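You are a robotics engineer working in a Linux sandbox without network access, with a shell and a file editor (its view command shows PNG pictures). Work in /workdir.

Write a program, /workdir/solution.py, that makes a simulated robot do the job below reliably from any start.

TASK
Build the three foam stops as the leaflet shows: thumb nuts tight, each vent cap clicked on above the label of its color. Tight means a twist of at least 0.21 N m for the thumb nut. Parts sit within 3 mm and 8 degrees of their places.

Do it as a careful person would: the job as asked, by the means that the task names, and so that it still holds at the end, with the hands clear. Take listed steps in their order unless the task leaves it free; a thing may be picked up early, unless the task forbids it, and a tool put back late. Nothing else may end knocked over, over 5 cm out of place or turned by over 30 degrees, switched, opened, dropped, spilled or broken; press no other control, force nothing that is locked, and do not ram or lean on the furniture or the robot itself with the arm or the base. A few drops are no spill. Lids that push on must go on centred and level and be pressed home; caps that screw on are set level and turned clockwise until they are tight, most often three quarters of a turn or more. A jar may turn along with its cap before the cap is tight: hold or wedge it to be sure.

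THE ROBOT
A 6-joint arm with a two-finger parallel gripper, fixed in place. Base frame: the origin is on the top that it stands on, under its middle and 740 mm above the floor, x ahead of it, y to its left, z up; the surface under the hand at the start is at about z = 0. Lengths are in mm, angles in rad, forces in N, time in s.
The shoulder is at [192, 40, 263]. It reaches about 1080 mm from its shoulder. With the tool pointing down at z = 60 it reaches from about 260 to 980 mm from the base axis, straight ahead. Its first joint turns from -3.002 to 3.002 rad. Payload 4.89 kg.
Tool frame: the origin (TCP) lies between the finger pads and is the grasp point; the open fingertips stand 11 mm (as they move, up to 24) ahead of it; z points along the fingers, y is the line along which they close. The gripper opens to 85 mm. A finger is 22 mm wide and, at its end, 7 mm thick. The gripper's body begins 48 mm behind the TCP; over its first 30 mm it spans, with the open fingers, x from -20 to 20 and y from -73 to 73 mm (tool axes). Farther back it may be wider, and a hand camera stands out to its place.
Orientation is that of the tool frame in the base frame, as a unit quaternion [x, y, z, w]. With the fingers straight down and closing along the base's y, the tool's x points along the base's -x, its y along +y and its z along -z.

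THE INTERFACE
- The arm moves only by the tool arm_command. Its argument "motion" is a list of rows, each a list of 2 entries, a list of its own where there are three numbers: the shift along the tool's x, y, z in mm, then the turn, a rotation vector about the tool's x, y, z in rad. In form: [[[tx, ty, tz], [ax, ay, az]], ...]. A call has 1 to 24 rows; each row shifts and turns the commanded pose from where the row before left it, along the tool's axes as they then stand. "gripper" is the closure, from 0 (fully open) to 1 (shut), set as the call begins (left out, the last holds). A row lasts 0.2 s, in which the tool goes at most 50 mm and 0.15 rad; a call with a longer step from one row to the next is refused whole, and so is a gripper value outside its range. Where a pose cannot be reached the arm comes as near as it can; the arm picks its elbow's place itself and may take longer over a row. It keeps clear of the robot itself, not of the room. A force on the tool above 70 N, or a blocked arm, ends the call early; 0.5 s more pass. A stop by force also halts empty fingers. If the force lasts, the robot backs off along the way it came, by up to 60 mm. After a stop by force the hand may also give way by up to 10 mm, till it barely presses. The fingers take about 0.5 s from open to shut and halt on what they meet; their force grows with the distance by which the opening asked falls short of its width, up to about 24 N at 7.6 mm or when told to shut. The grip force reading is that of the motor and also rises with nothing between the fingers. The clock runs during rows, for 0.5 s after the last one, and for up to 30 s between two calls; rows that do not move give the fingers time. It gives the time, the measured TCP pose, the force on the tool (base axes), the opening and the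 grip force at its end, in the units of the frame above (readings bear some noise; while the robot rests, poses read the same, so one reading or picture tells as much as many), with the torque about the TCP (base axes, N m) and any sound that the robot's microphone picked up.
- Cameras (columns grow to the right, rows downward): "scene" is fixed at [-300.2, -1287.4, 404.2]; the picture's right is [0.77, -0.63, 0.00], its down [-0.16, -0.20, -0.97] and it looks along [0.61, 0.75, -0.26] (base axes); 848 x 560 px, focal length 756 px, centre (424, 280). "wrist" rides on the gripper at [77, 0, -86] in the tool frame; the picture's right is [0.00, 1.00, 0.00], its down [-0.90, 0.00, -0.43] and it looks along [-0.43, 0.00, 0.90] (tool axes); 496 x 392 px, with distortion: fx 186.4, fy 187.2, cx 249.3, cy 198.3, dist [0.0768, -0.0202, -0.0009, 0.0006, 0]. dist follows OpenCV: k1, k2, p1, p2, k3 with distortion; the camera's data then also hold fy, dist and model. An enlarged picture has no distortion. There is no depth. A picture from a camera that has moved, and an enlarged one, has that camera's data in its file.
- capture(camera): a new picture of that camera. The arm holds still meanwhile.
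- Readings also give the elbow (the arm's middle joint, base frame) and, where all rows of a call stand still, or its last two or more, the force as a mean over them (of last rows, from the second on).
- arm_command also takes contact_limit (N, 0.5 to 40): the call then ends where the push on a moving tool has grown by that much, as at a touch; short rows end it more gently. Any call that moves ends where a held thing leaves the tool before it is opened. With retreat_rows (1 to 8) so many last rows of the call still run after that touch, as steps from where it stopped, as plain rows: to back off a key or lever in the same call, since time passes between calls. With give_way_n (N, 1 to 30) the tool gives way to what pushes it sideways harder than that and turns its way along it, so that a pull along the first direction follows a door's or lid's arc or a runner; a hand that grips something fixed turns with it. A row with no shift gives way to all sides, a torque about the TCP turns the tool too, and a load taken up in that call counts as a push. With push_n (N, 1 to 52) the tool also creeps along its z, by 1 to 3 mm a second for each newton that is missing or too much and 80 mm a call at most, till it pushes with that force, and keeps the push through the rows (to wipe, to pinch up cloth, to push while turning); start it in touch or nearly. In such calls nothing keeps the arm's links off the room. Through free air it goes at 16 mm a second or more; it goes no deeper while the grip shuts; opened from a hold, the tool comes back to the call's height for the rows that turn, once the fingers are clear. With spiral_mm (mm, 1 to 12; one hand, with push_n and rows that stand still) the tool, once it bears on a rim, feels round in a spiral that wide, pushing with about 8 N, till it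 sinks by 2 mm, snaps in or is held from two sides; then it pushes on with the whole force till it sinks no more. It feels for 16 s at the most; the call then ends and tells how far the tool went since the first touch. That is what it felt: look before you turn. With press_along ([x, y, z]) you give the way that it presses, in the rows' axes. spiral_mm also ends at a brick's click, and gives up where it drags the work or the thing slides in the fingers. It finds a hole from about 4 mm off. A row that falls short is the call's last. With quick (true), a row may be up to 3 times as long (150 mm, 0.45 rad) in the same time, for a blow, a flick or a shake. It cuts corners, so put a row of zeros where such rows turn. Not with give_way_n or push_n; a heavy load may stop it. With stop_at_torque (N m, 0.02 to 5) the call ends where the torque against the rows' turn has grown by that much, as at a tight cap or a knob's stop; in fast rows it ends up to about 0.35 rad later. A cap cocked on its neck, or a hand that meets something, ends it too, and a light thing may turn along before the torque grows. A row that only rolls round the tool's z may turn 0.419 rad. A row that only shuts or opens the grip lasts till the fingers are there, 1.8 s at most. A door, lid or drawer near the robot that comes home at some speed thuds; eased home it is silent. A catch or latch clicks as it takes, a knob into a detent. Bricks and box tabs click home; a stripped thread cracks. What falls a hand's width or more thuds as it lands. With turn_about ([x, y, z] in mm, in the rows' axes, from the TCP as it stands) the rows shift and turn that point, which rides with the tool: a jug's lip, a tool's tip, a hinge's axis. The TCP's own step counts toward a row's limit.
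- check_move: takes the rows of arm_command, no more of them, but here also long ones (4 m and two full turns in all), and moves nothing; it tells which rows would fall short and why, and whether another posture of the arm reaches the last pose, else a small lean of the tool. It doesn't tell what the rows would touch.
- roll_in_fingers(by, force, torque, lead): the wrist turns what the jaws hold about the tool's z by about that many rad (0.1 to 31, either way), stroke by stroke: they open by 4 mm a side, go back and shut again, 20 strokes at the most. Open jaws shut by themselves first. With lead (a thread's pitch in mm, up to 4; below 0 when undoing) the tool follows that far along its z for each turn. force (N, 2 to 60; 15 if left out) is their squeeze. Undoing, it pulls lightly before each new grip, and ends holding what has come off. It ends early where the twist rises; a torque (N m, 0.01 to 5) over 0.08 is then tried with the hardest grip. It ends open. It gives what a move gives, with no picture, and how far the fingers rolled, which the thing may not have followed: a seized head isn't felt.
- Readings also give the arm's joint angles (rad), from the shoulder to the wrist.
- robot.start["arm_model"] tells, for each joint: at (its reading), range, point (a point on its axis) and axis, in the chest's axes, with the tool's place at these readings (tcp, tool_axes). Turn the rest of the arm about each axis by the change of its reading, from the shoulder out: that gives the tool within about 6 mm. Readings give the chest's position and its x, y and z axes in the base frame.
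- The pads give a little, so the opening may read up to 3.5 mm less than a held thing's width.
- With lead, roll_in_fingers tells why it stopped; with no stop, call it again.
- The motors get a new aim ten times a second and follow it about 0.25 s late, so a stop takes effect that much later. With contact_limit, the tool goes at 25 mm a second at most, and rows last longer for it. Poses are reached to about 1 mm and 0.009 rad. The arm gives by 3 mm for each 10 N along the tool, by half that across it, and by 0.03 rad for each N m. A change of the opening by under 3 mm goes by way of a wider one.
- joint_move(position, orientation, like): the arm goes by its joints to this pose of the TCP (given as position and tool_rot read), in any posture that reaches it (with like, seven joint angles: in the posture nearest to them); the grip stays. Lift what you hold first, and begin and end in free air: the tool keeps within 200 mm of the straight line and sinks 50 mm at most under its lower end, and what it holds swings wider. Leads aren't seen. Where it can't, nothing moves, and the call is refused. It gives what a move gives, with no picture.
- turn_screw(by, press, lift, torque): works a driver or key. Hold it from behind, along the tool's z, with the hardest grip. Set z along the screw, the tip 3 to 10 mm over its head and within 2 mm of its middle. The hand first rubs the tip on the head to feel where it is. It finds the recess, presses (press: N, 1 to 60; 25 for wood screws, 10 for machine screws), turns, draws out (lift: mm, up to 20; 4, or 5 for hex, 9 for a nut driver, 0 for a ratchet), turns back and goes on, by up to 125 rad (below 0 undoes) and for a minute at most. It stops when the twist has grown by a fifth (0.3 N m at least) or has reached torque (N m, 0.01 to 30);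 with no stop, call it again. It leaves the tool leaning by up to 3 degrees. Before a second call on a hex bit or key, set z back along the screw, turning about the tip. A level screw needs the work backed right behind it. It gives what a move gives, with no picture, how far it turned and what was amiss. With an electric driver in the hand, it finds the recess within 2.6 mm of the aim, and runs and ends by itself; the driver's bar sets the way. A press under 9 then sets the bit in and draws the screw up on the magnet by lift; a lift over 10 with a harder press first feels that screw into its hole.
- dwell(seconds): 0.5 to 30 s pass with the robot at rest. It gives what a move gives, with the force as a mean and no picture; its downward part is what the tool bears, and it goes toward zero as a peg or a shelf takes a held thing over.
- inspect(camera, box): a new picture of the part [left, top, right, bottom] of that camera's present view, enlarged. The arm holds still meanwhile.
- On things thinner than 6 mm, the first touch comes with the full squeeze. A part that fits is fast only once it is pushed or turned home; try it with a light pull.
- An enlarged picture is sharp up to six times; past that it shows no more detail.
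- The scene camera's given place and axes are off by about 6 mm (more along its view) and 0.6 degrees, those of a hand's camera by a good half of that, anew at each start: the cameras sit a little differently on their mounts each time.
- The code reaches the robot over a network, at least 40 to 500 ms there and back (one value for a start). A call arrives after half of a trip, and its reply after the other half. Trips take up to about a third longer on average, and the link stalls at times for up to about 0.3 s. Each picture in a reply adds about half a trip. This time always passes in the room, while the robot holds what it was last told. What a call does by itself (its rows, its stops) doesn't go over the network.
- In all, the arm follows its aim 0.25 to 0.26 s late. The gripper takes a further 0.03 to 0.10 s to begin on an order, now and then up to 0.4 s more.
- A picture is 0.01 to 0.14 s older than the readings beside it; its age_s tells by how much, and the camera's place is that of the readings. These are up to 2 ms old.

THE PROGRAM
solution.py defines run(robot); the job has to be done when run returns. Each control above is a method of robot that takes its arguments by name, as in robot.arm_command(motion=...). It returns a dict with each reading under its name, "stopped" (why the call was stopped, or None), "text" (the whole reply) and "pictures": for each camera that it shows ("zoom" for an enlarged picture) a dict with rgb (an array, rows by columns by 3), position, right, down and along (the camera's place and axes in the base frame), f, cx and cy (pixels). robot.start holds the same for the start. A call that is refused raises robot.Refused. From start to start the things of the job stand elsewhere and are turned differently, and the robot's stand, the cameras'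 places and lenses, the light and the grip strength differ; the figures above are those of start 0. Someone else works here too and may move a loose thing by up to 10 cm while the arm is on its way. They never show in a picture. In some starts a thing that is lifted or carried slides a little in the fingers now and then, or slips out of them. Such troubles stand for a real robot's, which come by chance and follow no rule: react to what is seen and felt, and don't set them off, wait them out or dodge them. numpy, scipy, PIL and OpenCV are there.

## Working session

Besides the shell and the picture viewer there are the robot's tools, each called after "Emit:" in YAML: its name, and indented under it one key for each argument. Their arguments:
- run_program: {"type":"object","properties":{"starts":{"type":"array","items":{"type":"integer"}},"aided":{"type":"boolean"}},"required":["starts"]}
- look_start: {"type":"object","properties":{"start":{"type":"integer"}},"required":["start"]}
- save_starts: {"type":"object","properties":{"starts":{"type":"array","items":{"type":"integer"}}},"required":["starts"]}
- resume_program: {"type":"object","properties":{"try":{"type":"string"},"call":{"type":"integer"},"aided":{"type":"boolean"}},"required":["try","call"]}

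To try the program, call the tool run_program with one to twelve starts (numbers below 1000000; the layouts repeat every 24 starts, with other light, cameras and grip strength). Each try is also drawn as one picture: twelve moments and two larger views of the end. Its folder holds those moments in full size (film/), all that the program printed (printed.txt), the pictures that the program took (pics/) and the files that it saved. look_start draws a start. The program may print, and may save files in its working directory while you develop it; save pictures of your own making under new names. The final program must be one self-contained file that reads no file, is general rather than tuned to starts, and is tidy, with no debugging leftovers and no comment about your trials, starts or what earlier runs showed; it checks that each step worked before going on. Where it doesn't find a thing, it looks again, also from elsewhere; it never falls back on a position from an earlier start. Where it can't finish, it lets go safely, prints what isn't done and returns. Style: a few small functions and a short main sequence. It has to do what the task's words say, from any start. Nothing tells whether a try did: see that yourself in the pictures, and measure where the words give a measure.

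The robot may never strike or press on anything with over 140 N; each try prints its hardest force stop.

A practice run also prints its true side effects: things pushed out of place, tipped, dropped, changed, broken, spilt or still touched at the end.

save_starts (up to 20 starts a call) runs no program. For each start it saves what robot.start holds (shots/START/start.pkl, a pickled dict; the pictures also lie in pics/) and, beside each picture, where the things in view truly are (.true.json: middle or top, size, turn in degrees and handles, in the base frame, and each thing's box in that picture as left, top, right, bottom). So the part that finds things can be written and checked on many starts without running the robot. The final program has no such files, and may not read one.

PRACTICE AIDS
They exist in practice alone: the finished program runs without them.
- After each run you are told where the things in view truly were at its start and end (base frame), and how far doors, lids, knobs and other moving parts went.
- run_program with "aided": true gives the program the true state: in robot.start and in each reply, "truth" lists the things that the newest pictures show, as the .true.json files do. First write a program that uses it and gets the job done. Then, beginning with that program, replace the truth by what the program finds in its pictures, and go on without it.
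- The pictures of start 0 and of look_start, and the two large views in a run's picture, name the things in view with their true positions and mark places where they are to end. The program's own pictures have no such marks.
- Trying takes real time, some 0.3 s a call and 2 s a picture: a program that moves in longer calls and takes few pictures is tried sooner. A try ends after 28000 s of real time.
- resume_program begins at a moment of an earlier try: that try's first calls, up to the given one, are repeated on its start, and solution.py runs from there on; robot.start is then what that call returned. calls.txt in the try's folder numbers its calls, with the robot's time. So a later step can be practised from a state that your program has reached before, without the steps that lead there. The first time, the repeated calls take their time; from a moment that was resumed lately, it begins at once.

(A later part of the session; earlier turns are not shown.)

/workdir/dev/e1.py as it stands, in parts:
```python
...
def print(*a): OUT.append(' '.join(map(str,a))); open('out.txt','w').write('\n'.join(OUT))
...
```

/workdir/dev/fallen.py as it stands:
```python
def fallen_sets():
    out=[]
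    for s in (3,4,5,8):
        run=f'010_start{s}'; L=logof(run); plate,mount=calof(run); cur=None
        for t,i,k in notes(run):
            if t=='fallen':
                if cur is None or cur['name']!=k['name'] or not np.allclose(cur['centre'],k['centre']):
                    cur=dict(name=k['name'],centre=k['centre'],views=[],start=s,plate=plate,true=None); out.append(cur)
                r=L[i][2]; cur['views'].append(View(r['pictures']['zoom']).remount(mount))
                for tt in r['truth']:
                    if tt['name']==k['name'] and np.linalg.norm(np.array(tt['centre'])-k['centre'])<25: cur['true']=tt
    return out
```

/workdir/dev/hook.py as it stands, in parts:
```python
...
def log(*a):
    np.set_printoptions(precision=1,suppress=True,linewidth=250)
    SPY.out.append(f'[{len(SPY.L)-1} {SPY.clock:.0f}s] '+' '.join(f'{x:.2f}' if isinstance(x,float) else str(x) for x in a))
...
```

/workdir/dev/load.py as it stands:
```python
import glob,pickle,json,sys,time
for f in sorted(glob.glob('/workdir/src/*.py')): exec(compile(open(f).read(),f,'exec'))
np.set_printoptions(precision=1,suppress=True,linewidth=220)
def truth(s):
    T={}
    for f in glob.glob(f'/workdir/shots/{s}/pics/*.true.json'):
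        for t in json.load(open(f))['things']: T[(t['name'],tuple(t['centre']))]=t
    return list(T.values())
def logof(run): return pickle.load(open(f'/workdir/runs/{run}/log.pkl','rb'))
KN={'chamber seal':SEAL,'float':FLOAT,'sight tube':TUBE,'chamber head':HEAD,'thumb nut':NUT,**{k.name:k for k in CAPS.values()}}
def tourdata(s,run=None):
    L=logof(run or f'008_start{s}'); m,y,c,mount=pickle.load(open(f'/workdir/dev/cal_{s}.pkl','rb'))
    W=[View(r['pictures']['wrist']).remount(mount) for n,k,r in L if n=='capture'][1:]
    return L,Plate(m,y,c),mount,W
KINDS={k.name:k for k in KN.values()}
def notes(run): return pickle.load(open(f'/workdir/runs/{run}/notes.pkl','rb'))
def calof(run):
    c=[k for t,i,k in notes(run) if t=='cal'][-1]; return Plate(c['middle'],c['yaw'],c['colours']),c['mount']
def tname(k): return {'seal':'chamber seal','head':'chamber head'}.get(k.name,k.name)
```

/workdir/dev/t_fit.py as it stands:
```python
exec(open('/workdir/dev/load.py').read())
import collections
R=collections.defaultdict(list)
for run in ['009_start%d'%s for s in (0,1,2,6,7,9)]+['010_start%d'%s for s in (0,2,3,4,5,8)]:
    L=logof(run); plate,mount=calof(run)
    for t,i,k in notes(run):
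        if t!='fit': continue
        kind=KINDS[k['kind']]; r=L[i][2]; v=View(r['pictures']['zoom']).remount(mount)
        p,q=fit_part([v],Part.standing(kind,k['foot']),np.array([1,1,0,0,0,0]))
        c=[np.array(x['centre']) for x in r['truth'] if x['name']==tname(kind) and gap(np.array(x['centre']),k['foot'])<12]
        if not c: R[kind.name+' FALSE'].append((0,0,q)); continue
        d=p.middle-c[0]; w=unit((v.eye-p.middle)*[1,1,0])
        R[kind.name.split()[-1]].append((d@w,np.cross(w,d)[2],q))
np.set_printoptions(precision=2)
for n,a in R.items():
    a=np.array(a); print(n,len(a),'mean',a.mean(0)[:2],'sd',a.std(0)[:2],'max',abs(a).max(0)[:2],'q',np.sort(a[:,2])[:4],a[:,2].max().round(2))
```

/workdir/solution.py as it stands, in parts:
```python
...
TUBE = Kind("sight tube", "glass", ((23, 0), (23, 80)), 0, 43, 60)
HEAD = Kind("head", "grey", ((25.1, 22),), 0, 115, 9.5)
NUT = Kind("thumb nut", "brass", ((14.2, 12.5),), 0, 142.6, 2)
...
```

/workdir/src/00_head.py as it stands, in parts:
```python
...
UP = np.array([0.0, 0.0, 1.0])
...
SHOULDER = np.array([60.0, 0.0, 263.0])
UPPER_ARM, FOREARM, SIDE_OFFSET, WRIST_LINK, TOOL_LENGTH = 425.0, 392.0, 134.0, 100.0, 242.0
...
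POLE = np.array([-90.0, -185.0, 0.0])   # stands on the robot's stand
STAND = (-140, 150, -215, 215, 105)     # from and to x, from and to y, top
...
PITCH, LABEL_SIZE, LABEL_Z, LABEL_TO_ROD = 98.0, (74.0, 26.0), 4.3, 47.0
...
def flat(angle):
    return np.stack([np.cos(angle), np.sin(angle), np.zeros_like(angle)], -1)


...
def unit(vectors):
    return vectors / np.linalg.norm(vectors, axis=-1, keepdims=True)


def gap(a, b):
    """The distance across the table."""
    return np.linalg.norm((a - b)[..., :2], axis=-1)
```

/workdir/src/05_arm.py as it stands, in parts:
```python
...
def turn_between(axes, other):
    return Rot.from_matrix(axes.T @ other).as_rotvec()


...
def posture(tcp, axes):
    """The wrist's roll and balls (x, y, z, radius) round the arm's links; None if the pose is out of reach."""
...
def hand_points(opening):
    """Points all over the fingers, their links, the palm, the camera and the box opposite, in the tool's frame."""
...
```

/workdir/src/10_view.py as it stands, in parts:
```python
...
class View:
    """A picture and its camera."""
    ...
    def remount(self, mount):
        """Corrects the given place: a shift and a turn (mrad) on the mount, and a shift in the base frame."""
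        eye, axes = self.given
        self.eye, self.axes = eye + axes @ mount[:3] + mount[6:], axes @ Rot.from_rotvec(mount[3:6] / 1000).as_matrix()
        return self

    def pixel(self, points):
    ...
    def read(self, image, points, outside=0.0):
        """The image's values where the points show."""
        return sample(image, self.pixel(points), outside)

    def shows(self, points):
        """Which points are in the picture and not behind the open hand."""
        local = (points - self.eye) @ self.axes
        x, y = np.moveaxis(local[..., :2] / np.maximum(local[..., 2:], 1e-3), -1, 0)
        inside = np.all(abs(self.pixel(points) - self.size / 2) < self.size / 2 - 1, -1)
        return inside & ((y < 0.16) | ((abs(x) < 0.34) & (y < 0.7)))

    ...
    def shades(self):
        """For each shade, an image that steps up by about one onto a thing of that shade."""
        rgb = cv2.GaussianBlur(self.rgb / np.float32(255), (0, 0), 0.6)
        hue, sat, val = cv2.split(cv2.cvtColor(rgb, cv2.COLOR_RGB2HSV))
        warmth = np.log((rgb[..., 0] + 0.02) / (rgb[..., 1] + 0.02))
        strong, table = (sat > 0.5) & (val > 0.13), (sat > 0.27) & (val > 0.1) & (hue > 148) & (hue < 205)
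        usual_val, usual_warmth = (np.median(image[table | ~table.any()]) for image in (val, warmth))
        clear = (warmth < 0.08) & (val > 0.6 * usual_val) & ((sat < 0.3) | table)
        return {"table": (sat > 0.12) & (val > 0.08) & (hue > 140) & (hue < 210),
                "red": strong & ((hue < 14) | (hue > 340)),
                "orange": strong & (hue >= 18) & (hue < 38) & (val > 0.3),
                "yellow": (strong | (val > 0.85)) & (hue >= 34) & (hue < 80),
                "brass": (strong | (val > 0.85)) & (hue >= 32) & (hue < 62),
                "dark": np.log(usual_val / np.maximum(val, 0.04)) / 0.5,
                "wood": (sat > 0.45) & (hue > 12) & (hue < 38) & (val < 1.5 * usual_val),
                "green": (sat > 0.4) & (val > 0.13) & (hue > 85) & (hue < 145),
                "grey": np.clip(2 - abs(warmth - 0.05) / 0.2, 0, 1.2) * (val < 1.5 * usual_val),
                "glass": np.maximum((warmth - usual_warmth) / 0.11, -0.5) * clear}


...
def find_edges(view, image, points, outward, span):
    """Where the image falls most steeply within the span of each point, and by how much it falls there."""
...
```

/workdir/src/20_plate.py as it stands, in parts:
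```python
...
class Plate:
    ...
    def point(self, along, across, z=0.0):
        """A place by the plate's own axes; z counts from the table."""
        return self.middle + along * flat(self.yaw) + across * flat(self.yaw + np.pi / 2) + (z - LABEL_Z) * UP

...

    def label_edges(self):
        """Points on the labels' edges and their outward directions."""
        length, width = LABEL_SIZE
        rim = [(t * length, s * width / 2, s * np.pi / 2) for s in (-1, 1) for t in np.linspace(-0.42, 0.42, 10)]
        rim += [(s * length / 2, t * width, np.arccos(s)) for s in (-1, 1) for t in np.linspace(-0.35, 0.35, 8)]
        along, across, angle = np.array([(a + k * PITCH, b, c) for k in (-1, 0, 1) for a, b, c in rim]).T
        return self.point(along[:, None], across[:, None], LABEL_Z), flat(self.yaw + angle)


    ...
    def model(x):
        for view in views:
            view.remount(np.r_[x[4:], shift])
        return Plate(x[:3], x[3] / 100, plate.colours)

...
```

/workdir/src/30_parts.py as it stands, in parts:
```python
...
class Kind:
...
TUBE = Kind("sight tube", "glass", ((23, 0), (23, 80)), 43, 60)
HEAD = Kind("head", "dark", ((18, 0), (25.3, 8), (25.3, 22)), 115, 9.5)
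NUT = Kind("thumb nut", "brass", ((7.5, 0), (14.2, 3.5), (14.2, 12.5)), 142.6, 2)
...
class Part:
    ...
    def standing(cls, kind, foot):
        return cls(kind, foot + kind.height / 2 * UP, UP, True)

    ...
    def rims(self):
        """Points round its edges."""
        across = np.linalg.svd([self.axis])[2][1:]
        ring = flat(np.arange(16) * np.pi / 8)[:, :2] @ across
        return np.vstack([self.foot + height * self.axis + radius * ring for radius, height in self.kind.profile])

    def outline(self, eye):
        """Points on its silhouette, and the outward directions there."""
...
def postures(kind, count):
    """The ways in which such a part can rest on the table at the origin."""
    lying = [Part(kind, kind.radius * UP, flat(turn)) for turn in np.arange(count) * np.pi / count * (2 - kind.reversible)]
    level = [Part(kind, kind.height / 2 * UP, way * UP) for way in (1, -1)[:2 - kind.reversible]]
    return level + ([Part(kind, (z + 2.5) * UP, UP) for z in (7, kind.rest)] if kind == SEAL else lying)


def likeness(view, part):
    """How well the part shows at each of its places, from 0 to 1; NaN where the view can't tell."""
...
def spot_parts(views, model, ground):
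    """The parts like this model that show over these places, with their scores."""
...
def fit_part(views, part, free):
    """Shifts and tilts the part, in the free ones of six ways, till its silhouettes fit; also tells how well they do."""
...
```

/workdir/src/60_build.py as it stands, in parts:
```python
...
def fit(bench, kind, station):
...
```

```bash
cd /workdir && sed -i 's/"brass": (strong | (val > 0.85)) \& (hue >= 32) \& (hue < 62),/"brass": ((sat > 0.5) | (val > 0.85)) \& (val > 0.06) \& (hue >= 32) \& (hue < 105),/' src/10_view.py && cat > dev/t2.py <<'EOF'
exec(open('/workdir/dev/load.py').read()); exec(open('/workdir/dev/fallen.py').read())
F=fallen_sets()
def tile(v,p):
    c=v.pixel(p.middle); k=p.kind
    h=(max(k.radius,k.height/2)*1.5)*v.focal[0]/np.linalg.norm(v.eye-p.middle); S=120
    M=np.array([[S/h,0,S-c[0]*S/h],[0,S/h,S-c[1]*S/h]]); im=cv2.warpAffine(np.clip((v.rgb/255.)**0.6*255,0,255).astype(np.uint8),M,(2*S,2*S),flags=cv2.INTER_CUBIC)
    pts,out=p.outline(v.eye); f,cl=find_edges(v,v.shades[k.shade],pts,out,2.5)
    for P,col in ((pts,(255,0,0)),(f[cl>0.3],(255,255,0))):
        for q in (v.pixel(P)-0.5)@M[:,:2].T+M[:,2]: cv2.circle(im,tuple(int(round(x)) for x in q),1,col,-1)
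    return im
T=[]
for i in (2,17,8,3,9,18):
    f=F[i]; k=KN[f['name']]; t=f['true']
    best=max((fit_part(f['views'],replace(m,middle=m.middle+np.array(t['centre'])*[1,1,0]),np.ones(6)) for m in postures(k,12) if abs(np.degrees(np.arccos(m.axis[2]))-t['tilt'])<20),key=lambda r:r[1])
    print(i,t['centre'],best[0].middle,best[0].axis,best[1])
    T.append(np.hstack([tile(v,best[0]) for v in f['views'][:3]]))
cv2.imwrite('/tmp/m.png',np.vstack([np.hstack([T[i],T[i+3]]) for i in range(3)])[...,::-1])
EOF
python dev/t2.py
```

```text
2 [650.0, -89.0, 11.0] [649.3 -88.3  10.5] [ 0.1  0.  -1. ] 0.7270708560706647
17 [642.0, -190.0, 11.0] [ 642.6 -190.7   10.5] [-0.  0.  1.] 0.8332884597966308
8 [713.0, -298.0, 26.0] [ 713.2 -298.5   24.5] [ 0.7 -0.7  0. ] 0.5763910479607518
3 [727.0, -117.0, 7.0] [ 727.  -117.2    7.1] [ 0. -0. -1.] 0.7494465756228184
9 [506.0, -377.0, 7.0] [ 506.5 -376.7    6.4] [-0.1  0.   1. ] 0.8550969741789294
18 [576.0, -175.0, 7.0] [ 576.4 -175.5    7.2] [ 0.1 -0.  -1. ] 0.8769517088030092
```

View /tmp/m.png

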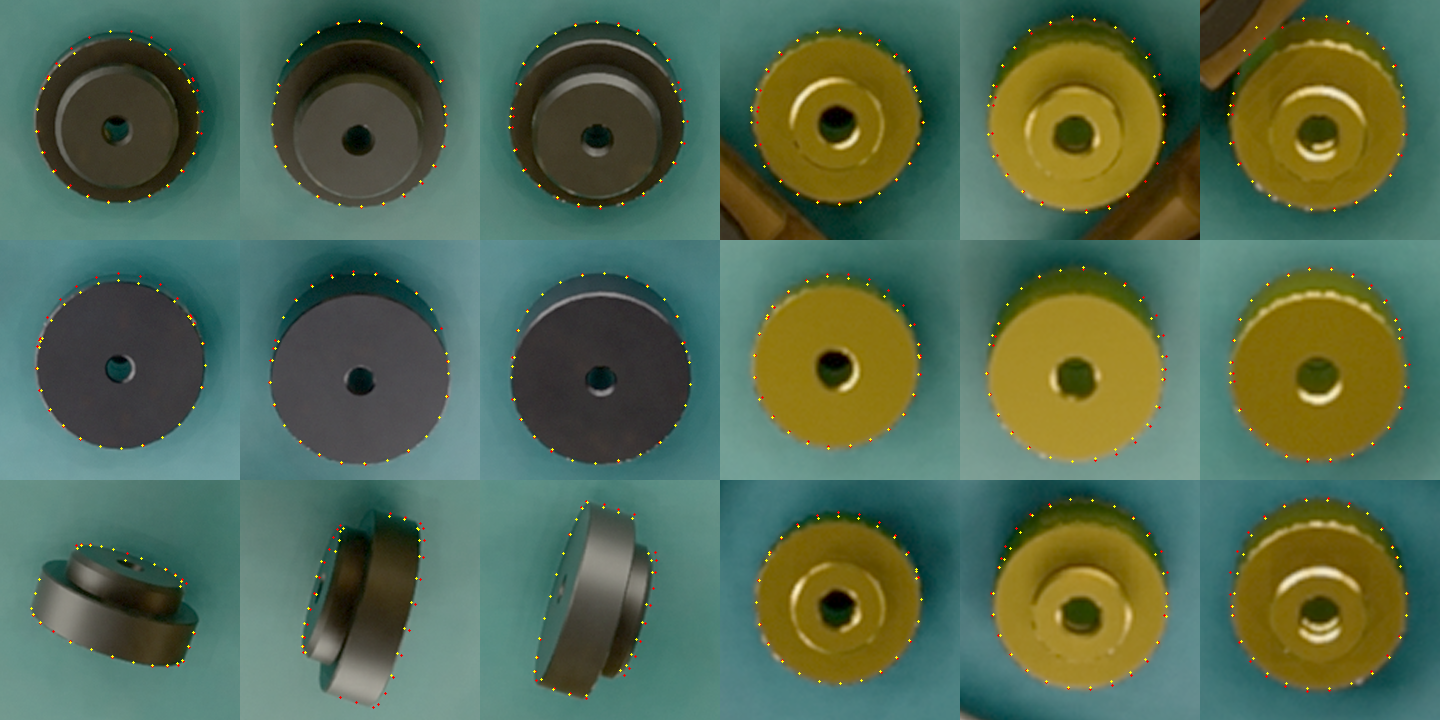

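```bash
cd /workdir && python - <<'EOF'
p='src/10_view.py'; s=open(p).read()
s=s.replace('''        return {"table"''','''        dark = 2 * np.log(usual_val / np.maximum(val, 0.04))
        grey = np.clip(2 - abs(warmth - 0.05) / 0.2, 0, 1.2)
        return {"table"''')
s=s.replace('''                "dark": np.log(usual_val / np.maximum(val, 0.04)) / 0.5,
''','''                "dark": dark, "grey": grey * (val < 1.5 * usual_val), "metal": np.maximum(dark, grey),
''')
s=s.replace('''                "grey": np.clip(2 - abs(warmth - 0.05) / 0.2, 0, 1.2) * (val < 1.5 * usual_val),
''','')
open(p,'w').write(s)
p='src/30_parts.py'; s=open(p).read()
s=s.replace('Kind("head", "dark"','Kind("head", "metal"')
s+='''

def find_posture(views, part, floor):
    """How a part lies that is somewhere near this one, over a floor of that height; also how well that fits."""
    guesses = [replace(model, middle=model.middle + [*part.middle[:2], floor]) for model in postures(part.kind, 8)]
    fits = [fit_part(views, guess, np.ones(6)) for guess in [part] + guesses]
    best = max(quality for _, quality in fits)
    return max((fit for fit in fits if fit[1] > best - 0.12), key=lambda fit: fit[1] - abs(fit[0].rims()[:, 2].min() - floor) / 20)
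'''
open(p,'w').write(s)
p='src/20_plate.py'; s=open(p).read()
s=s.replace('''    def label_edges(self):''','''    def covers(self, points):
        along, across = ((points - self.middle) @ flat(self.yaw + turn) for turn in (0, np.pi / 2))
        return (abs(along) < 160) & (across > -20) & (across < 98)

    def label_edges(self):''')
open(p,'w').write(s)
EOF
python dev/t_fit.py | grep -v FALSE
cat > dev/t_post.py <<'EOF'
exec(open('/workdir/dev/load.py').read()); exec(open('/workdir/dev/fallen.py').read())
F=fallen_sets(); rng=np.random.default_rng(0); t0=time.time()
for i,f in enumerate(F):
    k=KN[f['name']]; t=f['true']
    if not t: continue
    c=np.array(t['centre']); guess=Part(k,c*[1,1,0]+[*rng.normal(0,2.5,2),k.height/2],UP)
    p,q=find_posture(f['views'][1:],guess,LABEL_Z*f['plate'].covers(c))
    tilt=np.degrees(np.arccos(p.axis[2])); dt=abs(tilt-t['tilt'])
    if k.reversible: dt=min(dt,abs(180-tilt-t['tilt']))
    bad=dt>6 or np.linalg.norm(p.middle-c)>2.2 or q<0.6
    if bad or t['tilt']==90: print('BAD' if bad else '   ',i,k.name,p.middle-c,'tilt %.0f'%tilt,t['tilt'],'yaw %.0f'%np.degrees(np.arctan2(p.axis[1],p.axis[0])),t['yaw'],'q %.2f'%q)
print(time.time()-t0)
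EOF
python dev/t_post.py
```

```text
seal 33 mean [0.1  0.23] sd [0.5  0.42] max [1.17 0.94] q [0.42 0.88 0.93 0.93] 0.99
float 31 mean [0.43 0.19] sd [0.62 0.47] max [1.77 1.06] q [0.93 0.93 0.93 0.94] 0.99
tube 29 mean [0.38 0.18] sd [0.34 0.33] max [1.01 0.74] q [0.83 0.91 0.91 0.92] 1.0
head 34 mean [0.46 0.04] sd [0.63 0.48] max [1.51 1.12] q [0.57 0.67 0.69 0.73] 0.91
nut 21 mean [0.26 0.11] sd [0.57 0.46] max [1.25 1.05] q [0.84 0.85 0.88 0.88] 0.97
cap 19 mean [-0.17  0.27] sd [0.55 0.44] max [1.69 1.06] q [0.67 0.71 0.74 0.77] 0.98
BAD 8 head [ 0.2 -0.4 -1.1] tilt 92 90 yaw -41 47.0 q 0.57
BAD 10 green vent cap [-0.1  0.  -0.1] tilt 9 0 yaw 83 -158.0 q 0.57
BAD 14 seal [ -2.6  -5.6 -11.9] tilt 24 113 yaw -175 -16.0 q 0.33
    19 orange vent cap [ 0.2 -0.4 -0.1] tilt 90 90 yaw 70 160.0 q 0.83
    21 sight tube [0.3 0.1 0.4] tilt 90 90 yaw 113 23.0 q 0.87
    24 thumb nut [-0.3 -0.1  0.8] tilt 92 90 yaw -170 101.0 q 0.79
BAD 25 green vent cap [-0.1 -0.5  0.6] tilt 81 90 yaw -165 109.0 q 0.68
BAD 29 thumb nut [-0.3  0.1 -0.9] tilt 8 0 yaw 144 0.0 q 0.77
    31 float [-0.6  0.3  0.8] tilt 91 90 yaw 51 -39.0 q 0.84
BAD 33 thumb nut [-0.4 -0.5  0.3] tilt 8 0 yaw 140 115.0 q 0.82
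    36 sight tube [-0.1  0.2  0.7] tilt 90 90 yaw 22 113.0 q 0.80
BAD 39 thumb nut [-0.3 -0.2 -0.6] tilt 10 0 yaw 100 -80.0 q 0.73
    41 sight tube [-0.6  0.   1. ] tilt 90 90 yaw 73 -16.0 q 0.89
    42 float [ 0.1 -0.2  0.9] tilt 92 90 yaw 120 -152.0 q 0.86
BAD 44 seal [-0.1  0.7 -0.1] tilt 1 0 yaw 8 -47.0 q 0.58
BAD 48 seal [ 0.4  0.7 -3.2] tilt 14 169 yaw -119 174.0 q 0.65
    50 float [-0.3  0.6 -0.2] tilt 89 90 yaw 76 -13.0 q 0.79
    53 green vent cap [ 0.3  0.2 -1. ] tilt 94 90 yaw -5 82.0 q 0.89
    56 float [-0.3 -0.2 -0.5] tilt 91 90 yaw 165 -104.0 q 0.85
BAD 58 thumb nut [ 0.4 -0.1 -0.2] tilt 3 0 yaw 139 -143.0 q 0.55
55.56336069107056
```

```bash
cd /workdir && cat >> dev/load.py <<'EOF'
def first_tour(run):
    L=logof(run); plate,mount=calof(run); i1=[i for t,i,k in notes(run) if t=='cal'][-1]
    W=[View(r['pictures']['wrist']).remount(mount) for n,k,r in L[:i1+1] if n=='capture'][1:]
    return plate,W
RUNS=['009_start%d'%s for s in (0,1,2,6,7,9)]+['010_start%d'%s for s in (0,2,3,4,5,8)]
def ground_of(plate,views):
    along, across = np.mgrid[-640:641:4, -320:481:4]
    ground = plate.point(along[..., None], across[..., None])
    bare=sum(v.shows(ground)&(v.read(v.shades['table'],ground)>0.5) for v in views)
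    table = cv2.fillConvexPoly(np.zeros(bare.shape, np.uint8), cv2.convexHull(np.argwhere(bare.T)), 1) > 0
    return ground,table
EOF
cat > dev/t_det.py <<'EOF'
exec(open('/workdir/dev/load.py').read())
import collections
kinds=[KINDS[n] for n in sys.argv[1:]] or list(KINDS.values())
out=collections.defaultdict(list); T=collections.Counter()
for run in RUNS:
    plate,W=first_tour(run); tr=truth(int(run.split('start')[1])); ground,table=ground_of(plate,W); g=ground[table&~plate.covers(ground)]
    for k in kinds:
        t0=time.time(); f=sorted(spot_parts(W,Part.standing(k,k.rest*UP),g),key=lambda p:-p[0]); T[k.name]+=time.time()-t0
        C=[np.array(t['centre']) for t in tr if t['name']==tname(k)]
        good=[max([s for s,p in f if gap(p.middle,c)<6],default=0) for c in C]
        bad=[s for s,p in f if all(gap(p.middle,np.array(t['centre']))>25 for t in tr)]
        out[k.name].append('%s:%s/%s'%(run[-1],','.join('%d'%(100*x) for x in sorted(good)),','.join('%d'%(100*x) for x in bad[:3 if k==NUT else 2])))
for n,v in out.items(): print(n,'%.1fs'%(T[n]/12),' '.join(v))
EOF
python dev/t_det.py
```

```text
seal 4.5s 0:73,80,81/46,41 1:66,71,75/41,36 2:89,95,98/41,40 6:94,95,95/52,49 7:71,73,87/46,42 9:82,92,94/40,40 0:70,78,79/45,43 2:89,97,98/42,40 3:89,92,95/43,37 4:72,73,84/40,34 5:83,90,94/40,37 8:85,96,96/52,48
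float 0.9s 0:80,98,99/48,41 1:94,99,100/58,43 2:94,99,99/52,43 6:96,99,99/53,45 7:96,99,99/46,41 9:84,87,96/47,46 0:81,99,99/44,43 2:92,99,99/51,44 3:95,95,97/61,48 4:99,99,99/48,40 5:82,96,99/41,33 8:98,99,99/61,48
sight tube 10.3s 0:74,76,83/49,43 1:88,90,90/42,41 2:56,97,99/47,45 6:83,96,100/49,46 7:76,96,98/44,44 9:90,99,100/50,50 0:0,75,76/44,44 2:55,97,99/48,46 3:82,89,100/45,44 4:92,96,100/45,44 5:94,100,100/43,42 8:89,96,99/33,31
head 8.9s 0:90,94,97/38 1:97,98,99/51,31 2:94,98,99/38 6:0,99,100/41,37 7:90,98,98/31 9:0,95,97/31 0:86,88,90/ 2:95,99,99/39,36 3:90,97,99/37,37 4:91,99,99/36 5:94,97,98/35,30 8:72,94,98/37,32
thumb nut 1.1s 0:94,95/89,89,88 1:83,99/99,88,86 2:76,98/98,87,86 6:96,99/98,83,82 7:85,95/92,88,85 9:80,99/88,82,82 0:89,90/90,90,89 2:76,97/98,87,87 3:99,99/96,87,87 4:94,99/91,88,76 5:82,95/78,66,62 8:98,99/99,90,88
red vent cap 0.2s 0:/100,45 1:/98,46 2:/98,53 6:/98,54 7:/98,45 9:/98,51 0:/99,46 2:/98,56 3:/98,47 4:/95,43 5:/97,46 8:/99,52
green vent cap 0.2s 0:99/51,42 1:99/48,36 2:99/51,40 6:95/61,47 7:99/54 9:97/63,41 0:98/51,41 2:99/52,40 3:88/46,44 4:99/44 5:86/33 8:98/41,30
orange vent cap 0.5s 0:93/48,44 1:96/53,44 2:92/56,55 6:99/66,62 7:99/64,59 9:89/65,60 0:88/50,42 2:94/61,56 3:99/66,65 4:89/57,42 5:99/44,34 8:90/59,51
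```

```bash
cd /workdir && cat > dev/t2.py <<'EOF'
exec(open('/workdir/dev/load.py').read())
np.set_printoptions(precision=2)
T=[]
for run,k in (('009_start6',HEAD),('009_start9',HEAD),('010_start0',TUBE),('010_start2',TUBE),('010_start2',NUT)):
    plate,W=first_tour(run); tr=truth(int(run.split('start')[1])); ground,table=ground_of(plate,W)
    rows=[]
    for t in tr:
        if t['name']==tname(k):
            c=np.array(t['centre']); l=np.array([likeness(v,Part(k,c,UP)) for v in W]); i=np.unravel_index(gap(ground,c).argmin(),table.shape)
            rows.append((np.nan_to_num(np.nanmean(l)),c,l,table[i],(c-plate.middle)@np.array([flat(plate.yaw),flat(plate.yaw+np.pi/2)]).T,np.array([v.read(v.shades[k.shade],c[None])[0] for v in W])))
    for r in sorted(rows,key=lambda r:r[0])[:1 if k!=HEAD else 3]: print(run,k.name,*r[1:])
    c=min(rows,key=lambda r:r[0])[1]
    T.append(np.hstack([cv2.resize(cv2.getRectSubPix(v.rgb,(56,56),tuple(np.clip(v.pixel(c),-99,999))),(168,168),interpolation=cv2.INTER_CUBIC) for v in W]+[np.zeros((168,168,3),np.uint8)]*(8-len(W))))
cv2.imwrite('/tmp/m.png',np.vstack(T)[...,::-1])
EOF
python dev/t2.py 2>&1 | grep -v Warn
```

```text
  rows.append((np.nan_to_num(np.nanmean(l)),c,l,table[i],(c-plate.middle)@np.array([flat(plate.yaw),flat(plate.yaw+np.pi/2)]).T,np.array([v.read(v.shades[k.shade],c[None])[0] for v in W])))
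009_start6 head [ 934. -145.   11.] [nan nan nan nan nan nan nan nan] True [413.36 350.38] [0.   2.92 0.   3.19 4.43 0.   0.   0.  ]
009_start6 head [ 819. -320.   11.] [ nan 1.   1.   1.    nan  nan  nan 0.92] True [455.77 145.32] [0.   3.44 1.98 2.06 2.86 0.   0.   2.77]
009_start6 head [ 675. -272.   11.] [1.   0.99 1.   1.    nan  nan  nan 1.  ] True [320.01  77.44] [3.08 3.54 3.48 1.91 1.2  1.2  1.2  2.72]
009_start9 head [ 572. -722.   11.] [nan nan nan nan nan nan nan] True [372.65 363.56] [0.   2.6  0.   1.21 3.03 0.   0.  ]
009_start9 head [ 319. -555.   11.] [ nan 0.91 0.96 0.99  nan 0.91 0.72] True [205.53 110.64] [4.08 2.58 4.49 2.96 1.66 1.2  1.2 ]
009_start9 head [ 451. -370.   11.] [0.65  nan 0.96 0.92 0.91 1.   1.  ] True [ 20.59 242.73] [1.55 1.9  2.39 3.07 4.55 1.47 1.71]
010_start0 sight tube [  71. -526.   40.] [ nan  nan 0.32  nan  nan] True [ 26.38 -87.56] [3.21 1.98 1.02 0.   1.29]
010_start2 sight tube [ 277. -218.   40.] [ nan  nan  nan  nan  nan  nan 0.23 1.  ] True [-199.86 -166.78] [ 3.71  3.63  2.99  0.    0.    0.    2.03 -0.5 ]
010_start2 thumb nut [ 572. -428.    7.] [0.9  0.75 0.85 0.96 0.99  nan  nan 0.98] True [ 157.22 -106.64] [1. 1. 1. 1. 1. 0. 1. 1.]
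```

View /tmp/m.png

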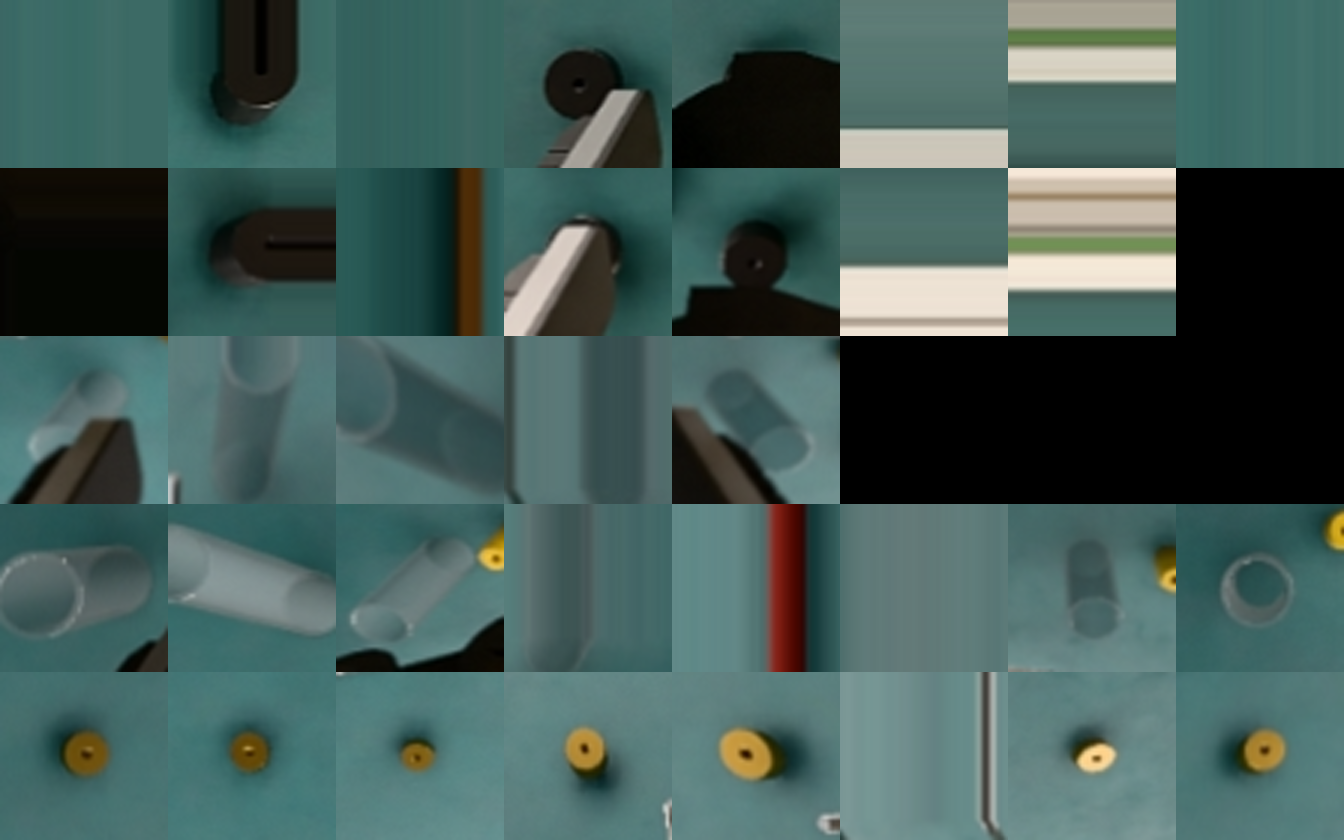

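```bash
cd /workdir && cat > dev/t2.py <<'EOF'
exec(open('/workdir/dev/load.py').read())
import collections
im=np.full((800,1500,3),255,np.uint8)
col={'chamber seal':(0,0,0),'float':(0,200,200),'sight tube':(200,100,0),'chamber head':(120,120,120),'thumb nut':(0,120,220)}
def px(a): return (int(750+a[0]),int(480-a[1]))
for s in range(12):
    run=[r for r in RUNS if r.endswith('start%d'%s)]
    if not run: continue
    plate,_=calof(run[0]); B=np.array([flat(plate.yaw),flat(plate.yaw+np.pi/2)]).T
    for t in truth(s): cv2.circle(im,px((np.array(t['centre'])-plate.middle)@B),6,col.get(t['name'],(0,180,0)),-1)
    cv2.putText(im,'B%d'%s,px((SHOULDER-plate.middle)@B),0,0.6,(0,0,255),2); print(s,plate.middle,round(np.degrees(plate.yaw)),(SHOULDER-plate.middle)@B,end=' | ')
cv2.rectangle(im,px((-158,-19)),px((158,97)),(0,0,255))
for a in range(-600,601,200): cv2.putText(im,str(a),px((a,-300)),0,0.5,(0,0,0))
for a in range(-200,401,200): cv2.putText(im,str(a),px((-740,a)),0,0.5,(0,0,0))
cv2.imwrite('/tmp/m.png',cv2.resize(im,None,fx=0.7,fy=0.7,interpolation=cv2.INTER_AREA))
M=pickle.load(open('runs/010_start0/moves.pkl','rb'))+pickle.load(open('runs/010_start2/moves.pkl','rb'))
import re
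print(collections.Counter(re.sub(r'[-\d.]+','',m[4]['text'])[:130] for m in M).most_common(12))
EOF
python dev/t2.py
```

```text
0 [ 158.4 -499.4    3.7] 270 [-499.4  -98.6] | 1 [ 157.1 -499.2    3.9] 270 [-499.2  -97.1] | 2 [ 536.1 -241.7    4.3] 315 [-507.6 -165.7] | 3 [ 465.6 -170.3    4.2] 315 [-407.2 -166.3] | 4 [ 536.4 -312.7    4.6] 315 [-558.  -115.6] | 5 [ 535.4 -312.5    4.4] 315 [-557.2 -115.1] | 6 [ 394.  -100.5    4.5] 315 [-307.2 -165.1] | 7 [649.7 208.2   4.3] 0 [-589.7 -208.4] | 8 [ 535.8 -312.4    3.9] 315 [-557.4 -115.4] | 9 [ 208.3 -349.5    4.1] 270 [-349.6 -148.1] | [('every row is in reach', 593), ("would fall short: row  (row : the arm would meet the robot's body; short by  mm and  rad; no clear posture reaches the last pose f", 149), ("would fall short: row  (row : the arm would meet the robot's body; short by  mm and  rad; another posture of the arm reaches the l", 34), ('would fall short: row  (row : joint  at its end ( is at the shoulder); short by  mm and  rad; no clear posture reaches the last po', 4)]
```

View /tmp/m.png

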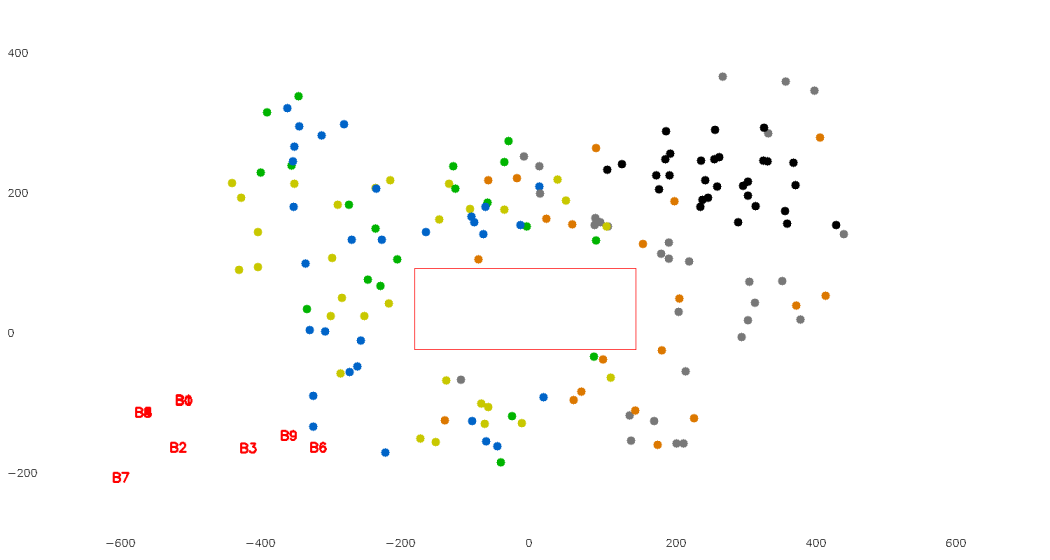

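```bash
cd /workdir && cat > dev/t_self.py <<'EOF'
exec(open('/workdir/dev/load.py').read())
M=pickle.load(open('runs/010_start0/moves.pkl','rb'))+pickle.load(open('runs/010_start2/moves.pkl','rb'))
def feats(tcp,axes):
    wrist = tcp - TOOL_LENGTH * axes[:, 2] - SHOULDER
    if np.hypot(*wrist[:2]) < SIDE_OFFSET + 5: return None
    azimuth = np.arctan2(wrist[1], wrist[0]) - np.arcsin(SIDE_OFFSET / np.hypot(*wrist[:2]))
    side = flat(azimuth + np.pi / 2); link = unit(np.cross(axes[:, 2], side))
    roll = np.arctan2(np.cross(axes[:, 0], link) @ axes[:, 2], -link @ axes[:, 0])
    knuckle = wrist - WRIST_LINK * link - SIDE_OFFSET * side; span = np.linalg.norm(knuckle)
    if span>816 or span<40: return None
    along = (span ** 2 + UPPER_ARM ** 2 - FOREARM ** 2) / (2 * span)
    if abs(along)>UPPER_ARM: return None
    elbow = (along * knuckle + np.sqrt(UPPER_ARM ** 2 - along ** 2) * np.cross(knuckle, side)) / span
    S=SHOULDER; seg=lambda a,b,n=25:S+np.linspace(a,b,n)
    up=seg(138*side,elbow+138*side); fore=seg(elbow,knuckle); w1=seg(knuckle,knuckle+40*side,4); w2=seg(knuckle+130*side,wrist,6); w3=seg(wrist,wrist+115*axes[:,2],6)
    hand=tcp+hand_points(85)[::3]@axes.T; base=seg(-160*UP,50*UP,10); sh=seg(0*UP,190*side,10)
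    x1,x2,y1,y2,top=STAND
    def box(p): 
        d=np.stack([np.maximum(x1-p[:,0],p[:,0]-x2),np.maximum(y1-p[:,1],p[:,1]-y2),p[:,2]-top],1); return (np.linalg.norm(np.maximum(d,0),axis=1)+np.minimum(d.max(1),0)).min()
    return dict(poleF=gap(np.vstack([fore,w1]),POLE).min(),poleU=gap(up,POLE).min(),poleW=gap(np.vstack([w2,w3]),POLE).min(),poleH=gap(hand,POLE).min(),hu=cdist(hand,up).min(),hf=cdist(hand,fore).min(),hb=cdist(hand,base).min(),hs=cdist(hand,sh).min(),hst=box(hand),
        wu=cdist(np.vstack([w2,w3]),up).min(),wb=cdist(np.vstack([w1,w2,w3]),np.vstack([base,sh])).min(),wst=box(np.vstack([w1,w2,w3])),span=span,rad=np.hypot(*wrist[:2]),roll=(3.05-abs(roll))*100)
D=[]
for a,A,b,B,r in M:
    w=turn_between(A,B); fs=[feats(a+(b-a)*t,A@Rot.from_rotvec(w*t).as_matrix()) for t in np.linspace(0,1,15)]
    if any(f is None for f in fs): continue
    D.append(({k:min(f[k] for f in fs) for k in fs[0]},'every row' in r['text'],r['text'],posture(b,B) is not None,fs[-1]))
pickle.dump(D,open('/tmp/D.pkl','wb'))
keys=list(D[0][0]); ok=[d for d in D if d[1]]; bad=[d for d in D if not d[1]]
print(len(ok),len(bad)); lim={k:np.sort([d[0][k] for d in ok])[:4] for k in keys}
for k in keys: print(k,lim[k],sum(d[0][k]<lim[k][0] for d in bad))
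rest=[d for d in bad if all(d[0][k]>=lim[k][0] for k in keys)]
print(len(rest))
for d in rest[:40]: print({k:int(v) for k,v in d[0].items() if v<lim[k][0]+30},d[2][62:110].split(';')[1] if ';' in d[2][62:110] else d[2][30:90])
EOF
python dev/t_self.py
```

```text
592 160
poleF [65.5 65.6 67.3 71. ] 66
poleU [ 40.4 159.8 178.2 180.6] 1
poleW [ 88.7  89.8 171.1 183.5] 6
poleH [ 27.3  29.5  82.4 102.9] 3
hu [85.6 88.5 91.6 92.2] 38
hf [39.6 40.7 41.  41.5] 0
hb [82.5 83.3 96.6 99.9] 2
hs [71.3 81.9 83.8 91. ] 34
hst [-4.1  2.9 10.8 15.3] 8
wu [137.2 139.6 140.  146.3] 52
wb [116.2 120.6 122.7 125.7] 43
wst [ 78.7  93.2  98.9 101.8] 4
span [148.5 151.1 151.5 158.2] 43
rad [139.2 142.7 153.4 155.8] 0
roll [21.2 28.2 37.4 42.5] 2
27
{'poleF': 84, 'poleH': 55}  short by 78.0 mm and 0.367 rad
{'poleF': 70, 'hst': 14, 'wst': 91}  short by 60.0 mm and 0.279 rad
{'poleF': 83}  short by 22.0 mm and 0.122 rad
{'poleF': 78}  short by 38.0 mm and 0.244 rad
{'poleF': 66}  short by 134.0 mm and 0.785 rad
{'poleF': 73}  short by 29.0 mm and 0.035 rad
{'hu': 86, 'hs': 86}  short by 6.0 mm and 0.052 rad
{'poleF': 85}  short by 97.0 mm and 0.209 rad
{'hb': 106, 'wu': 156, 'wb': 139, 'span': 169}  short by 91.0 mm and 0.541 rad
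{'poleF': 81, 'hf': 46}  short by 42.0 mm and 0.192 rad
{}  short by 105.0 mm and 0.349 rad
{'poleF': 83, 'hu': 97, 'hb': 111, 'hs': 95, 'rad': 149}  short by 127.0 mm and 0.209 rad
{'poleF': 91}  short by 14.0 mm and 0.105 rad
{'poleF': 75}  short by 138.0 mm and 1.222 rad
{'poleF': 81}  short by 57.0 mm and 0.122 rad
{'poleF': 69}  short by 32.0 mm and 0.0 rad
{'poleF': 68}  short by 64.0 mm and 0.157 rad
{'poleF': 78}  short by 34.0 mm and 0.122 rad
{'poleF': 68}  short by 185.0 mm and 0.175 rad
{'poleF': 71}  short by 62.0 mm and 0.803 rad
{'poleF': 93, 'hf': 62}  short by 16.0 mm and 0.175 rad
{'poleF': 79}  short by 74.0 mm and 0.419 rad
{'poleF': 83}  short by 34.0 mm and 0.14 rad
{'poleU': 43}  short by 103.0 mm and 0.785 rad
{'poleF': 82}  short by 40.0 mm and 0.052 rad
{'poleF': 71}  short by 157.0 mm and 0.332 rad
{'poleF': 91, 'hu': 95, 'hs': 89}  short by 5.0 mm and 0.035 rad
```

```bash
cd /workdir && cat > dev/t_self2.py <<'EOF'
src=open('/workdir/dev/t_self.py').read().split('D=[]')[0].replace("return dict(poleF","return dict(fore=fore,w1=w1,up=up,az=azimuth,poleF")
exec(src)
D=[]
for a,A,b,B,r in M:
    w=turn_between(A,B); fs=[feats(a+(b-a)*t,A@Rot.from_rotvec(w*t).as_matrix()) for t in np.linspace(0,1,15)]
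    if any(f is None for f in fs): continue
    m={k:min(f[k] for f in fs) for k in ('hu','hs','hb','wu','wb','hst','wst','span','roll','poleH','poleW','poleU')}
    if m['hu']<100 or m['hs']<100 or m['hb']<110 or m['wu']<145 or m['wb']<130 or m['hst']<20 or m['wst']<95 or m['span']<175 or m['roll']<20 or m['poleH']<70 or m['poleU']<100: continue
    D.append((np.array([f['fore'] for f in fs]),np.array([f['w1'] for f in fs]),'every row' in r['text'],fs[-1]['az']))
F=np.array([d[0] for d in D]); W=np.array([d[1] for d in D]); ok=np.array([d[2] for d in D]); az=np.array([d[3] for d in D]); print(len(D),(~ok).sum())
best=[]
for x in range(-140,-50,5):
    for y in range(-230,-130,5):
        P=np.array([x,y,0.]); dF=gap(F,P).min((1,2)); dW=gap(W,P).min((1,2))
        for rf in range(50,110,5):
            for rw in range(50,120,10):
                pred=(dF>rf)&(dW>rw); best.append(((pred&~ok).sum()+(~pred&ok).sum(),(pred&~ok).sum(),x,y,rf,rw))
print(sorted(best)[:8])
_,_,x,y,rf,rw=sorted(best)[0]; P=np.array([x,y,0.]); dF=gap(F,P).min((1,2)); dW=gap(W,P).min((1,2)); pred=(dF>rf)&(dW>rw)
for i in np.where(pred!=ok)[0]: j=np.unravel_index(gap(F[i],P).argmin(),F[i].shape[:2]); print(ok[i],dF[i].round(),dW[i].round(),az[i].round(2),j[1],F[i][j].round())
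EOF
python dev/t_self2.py
```

```text
623 72
[(np.int64(5), np.int64(0), -70, -155, 70, 80), (np.int64(6), np.int64(0), -70, -155, 75, 50), (np.int64(6), np.int64(0), -70, -155, 75, 60), (np.int64(6), np.int64(0), -70, -155, 75, 70), (np.int64(6), np.int64(0), -70, -155, 75, 80), (np.int64(6), np.int64(0), -65, -155, 70, 50), (np.int64(6), np.int64(0), -65, -155, 70, 60), (np.int64(6), np.int64(0), -65, -155, 70, 70)]
True 64.0 199.0 -1.95 12 [ -13. -183.  622.]
True 70.0 241.0 -2.01 0 [ -10. -191.  636.]
True 59.0 142.0 -1.97 15 [ -18. -184.  553.]
True 68.0 222.0 -1.93 0 [  -9. -185.  639.]
True 59.0 157.0 -1.97 10 [ -15. -175.  644.]
```

```bash
cd /workdir && cat > dev/t2.py <<'EOF'
exec(open('/workdir/dev/load.py').read())
import warnings; warnings.simplefilter('ignore')
T=[];n=0
for run in RUNS:
    plate,W=first_tour(run); ground,table=ground_of(plate,W); g=ground[table&~plate.covers(ground)]
    f=sorted(spot_parts(W,Part.standing(NUT,0*UP),g),key=lambda p:-p[0]); B=np.array([flat(plate.yaw),flat(plate.yaw+np.pi/2)]).T; o=[]
    for s,p in f:
        if s<0.6: continue
        top=p.middle+6.25*UP; ring=top+9*flat(np.arange(8)*np.pi/4); sp=[];ho=[]
        for v in W:
            if not likeness(v,p)>0.5: continue
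            lv=np.log(v.rgb[...,:2].mean(2)+8.); r=v.read(lv,ring); sp.append(r.std()); ho.append(np.median(r)-v.read(lv,top[None])[0])
        a=(p.middle-plate.middle)@B
        o.append('%s%d:%d,%d'%('A' if a[0]<-300 else 'n',100*s,100*np.median(sp),100*np.median(ho)))
    print(run[-1],' '.join(o))
R=[]
for run in RUNS:
    L=logof(run); plate,mount=calof(run)
    for t,i,k in notes(run):
        if t=='fit' and k['kind']=='thumb nut':
            v=View(L[i][2]['pictures']['zoom']).remount(mount); R.append(round(fit_part([v],Part.standing(NUT,k['foot']),np.array([1,1,0,0,0,0]))[1],2))
print(np.sort(R)*100)
EOF
python dev/t2.py
```

```text
0 n95:1,45 n94:2,42 A89:32,-32 A89:29,-60 A88:38,-30 A87:40,-43 n70:16,0 n69:12,-7
1 n99:1,91 n99:1,94 A88:29,-25 A86:32,-26 A85:29,-20 A85:36,-21 n83:1,102 n71:12,-8
2 n98:1,76 n98:2,95 A87:33,-23 A86:38,-42 A85:37,-52 n78:22,0 n76:3,59 n76:12,-3
6 n99:1,76 n98:3,115 n96:2,12 A83:43,-27 A82:36,0 A79:41,-6 n74:11,-1 n73:36,-2
7 n95:1,36 n92:2,29 A88:35,-39 n85:2,66 A85:40,-27 n83:12,12 A78:44,-37 n75:6,-5
9 n99:1,58 n88:2,37 A82:43,-15 A82:40,-29 n80:3,18 A79:41,-18 A78:36,3 n65:25,0
0 n90:1,66 A90:31,-22 A90:42,-37 A89:33,-58 n89:2,29 A88:45,-24 n71:19,9 n69:11,-10
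2 n98:1,77 n97:2,74 A87:31,-31 A87:35,-46 A85:39,-34 n77:18,2 n76:3,66 n75:9,-5
3 n99:1,85 n99:1,53 n96:2,56 A87:31,-21 A87:35,-19 A86:34,-27 A77:38,-9 n71:18,0
4 n99:1,46 n94:2,73 n91:2,78 A88:38,-40 n79:8,-5 n78:25,2 A76:42,-37 A70:12,-6
5 n95:1,63 n82:1,83 n78:2,63 A77:15,-4 n74:17,-3 n67:16,-4 A66:45,-15 A62:42,-32
8 n99:1,87 n99:1,59 n98:1,42 A90:37,-15 A88:36,-33 n69:13,-2 n69:14,-1 A64:35,-17
[42. 48. 48. 48. 51. 57. 74. 76. 79. 84. 85. 85. 88. 88. 89. 89. 89. 90. 90. 91. 92. 94. 94. 94. 95. 95. 95. 95. 96. 97. 97. 97. 97. 97. 97. 98. 99.]
```

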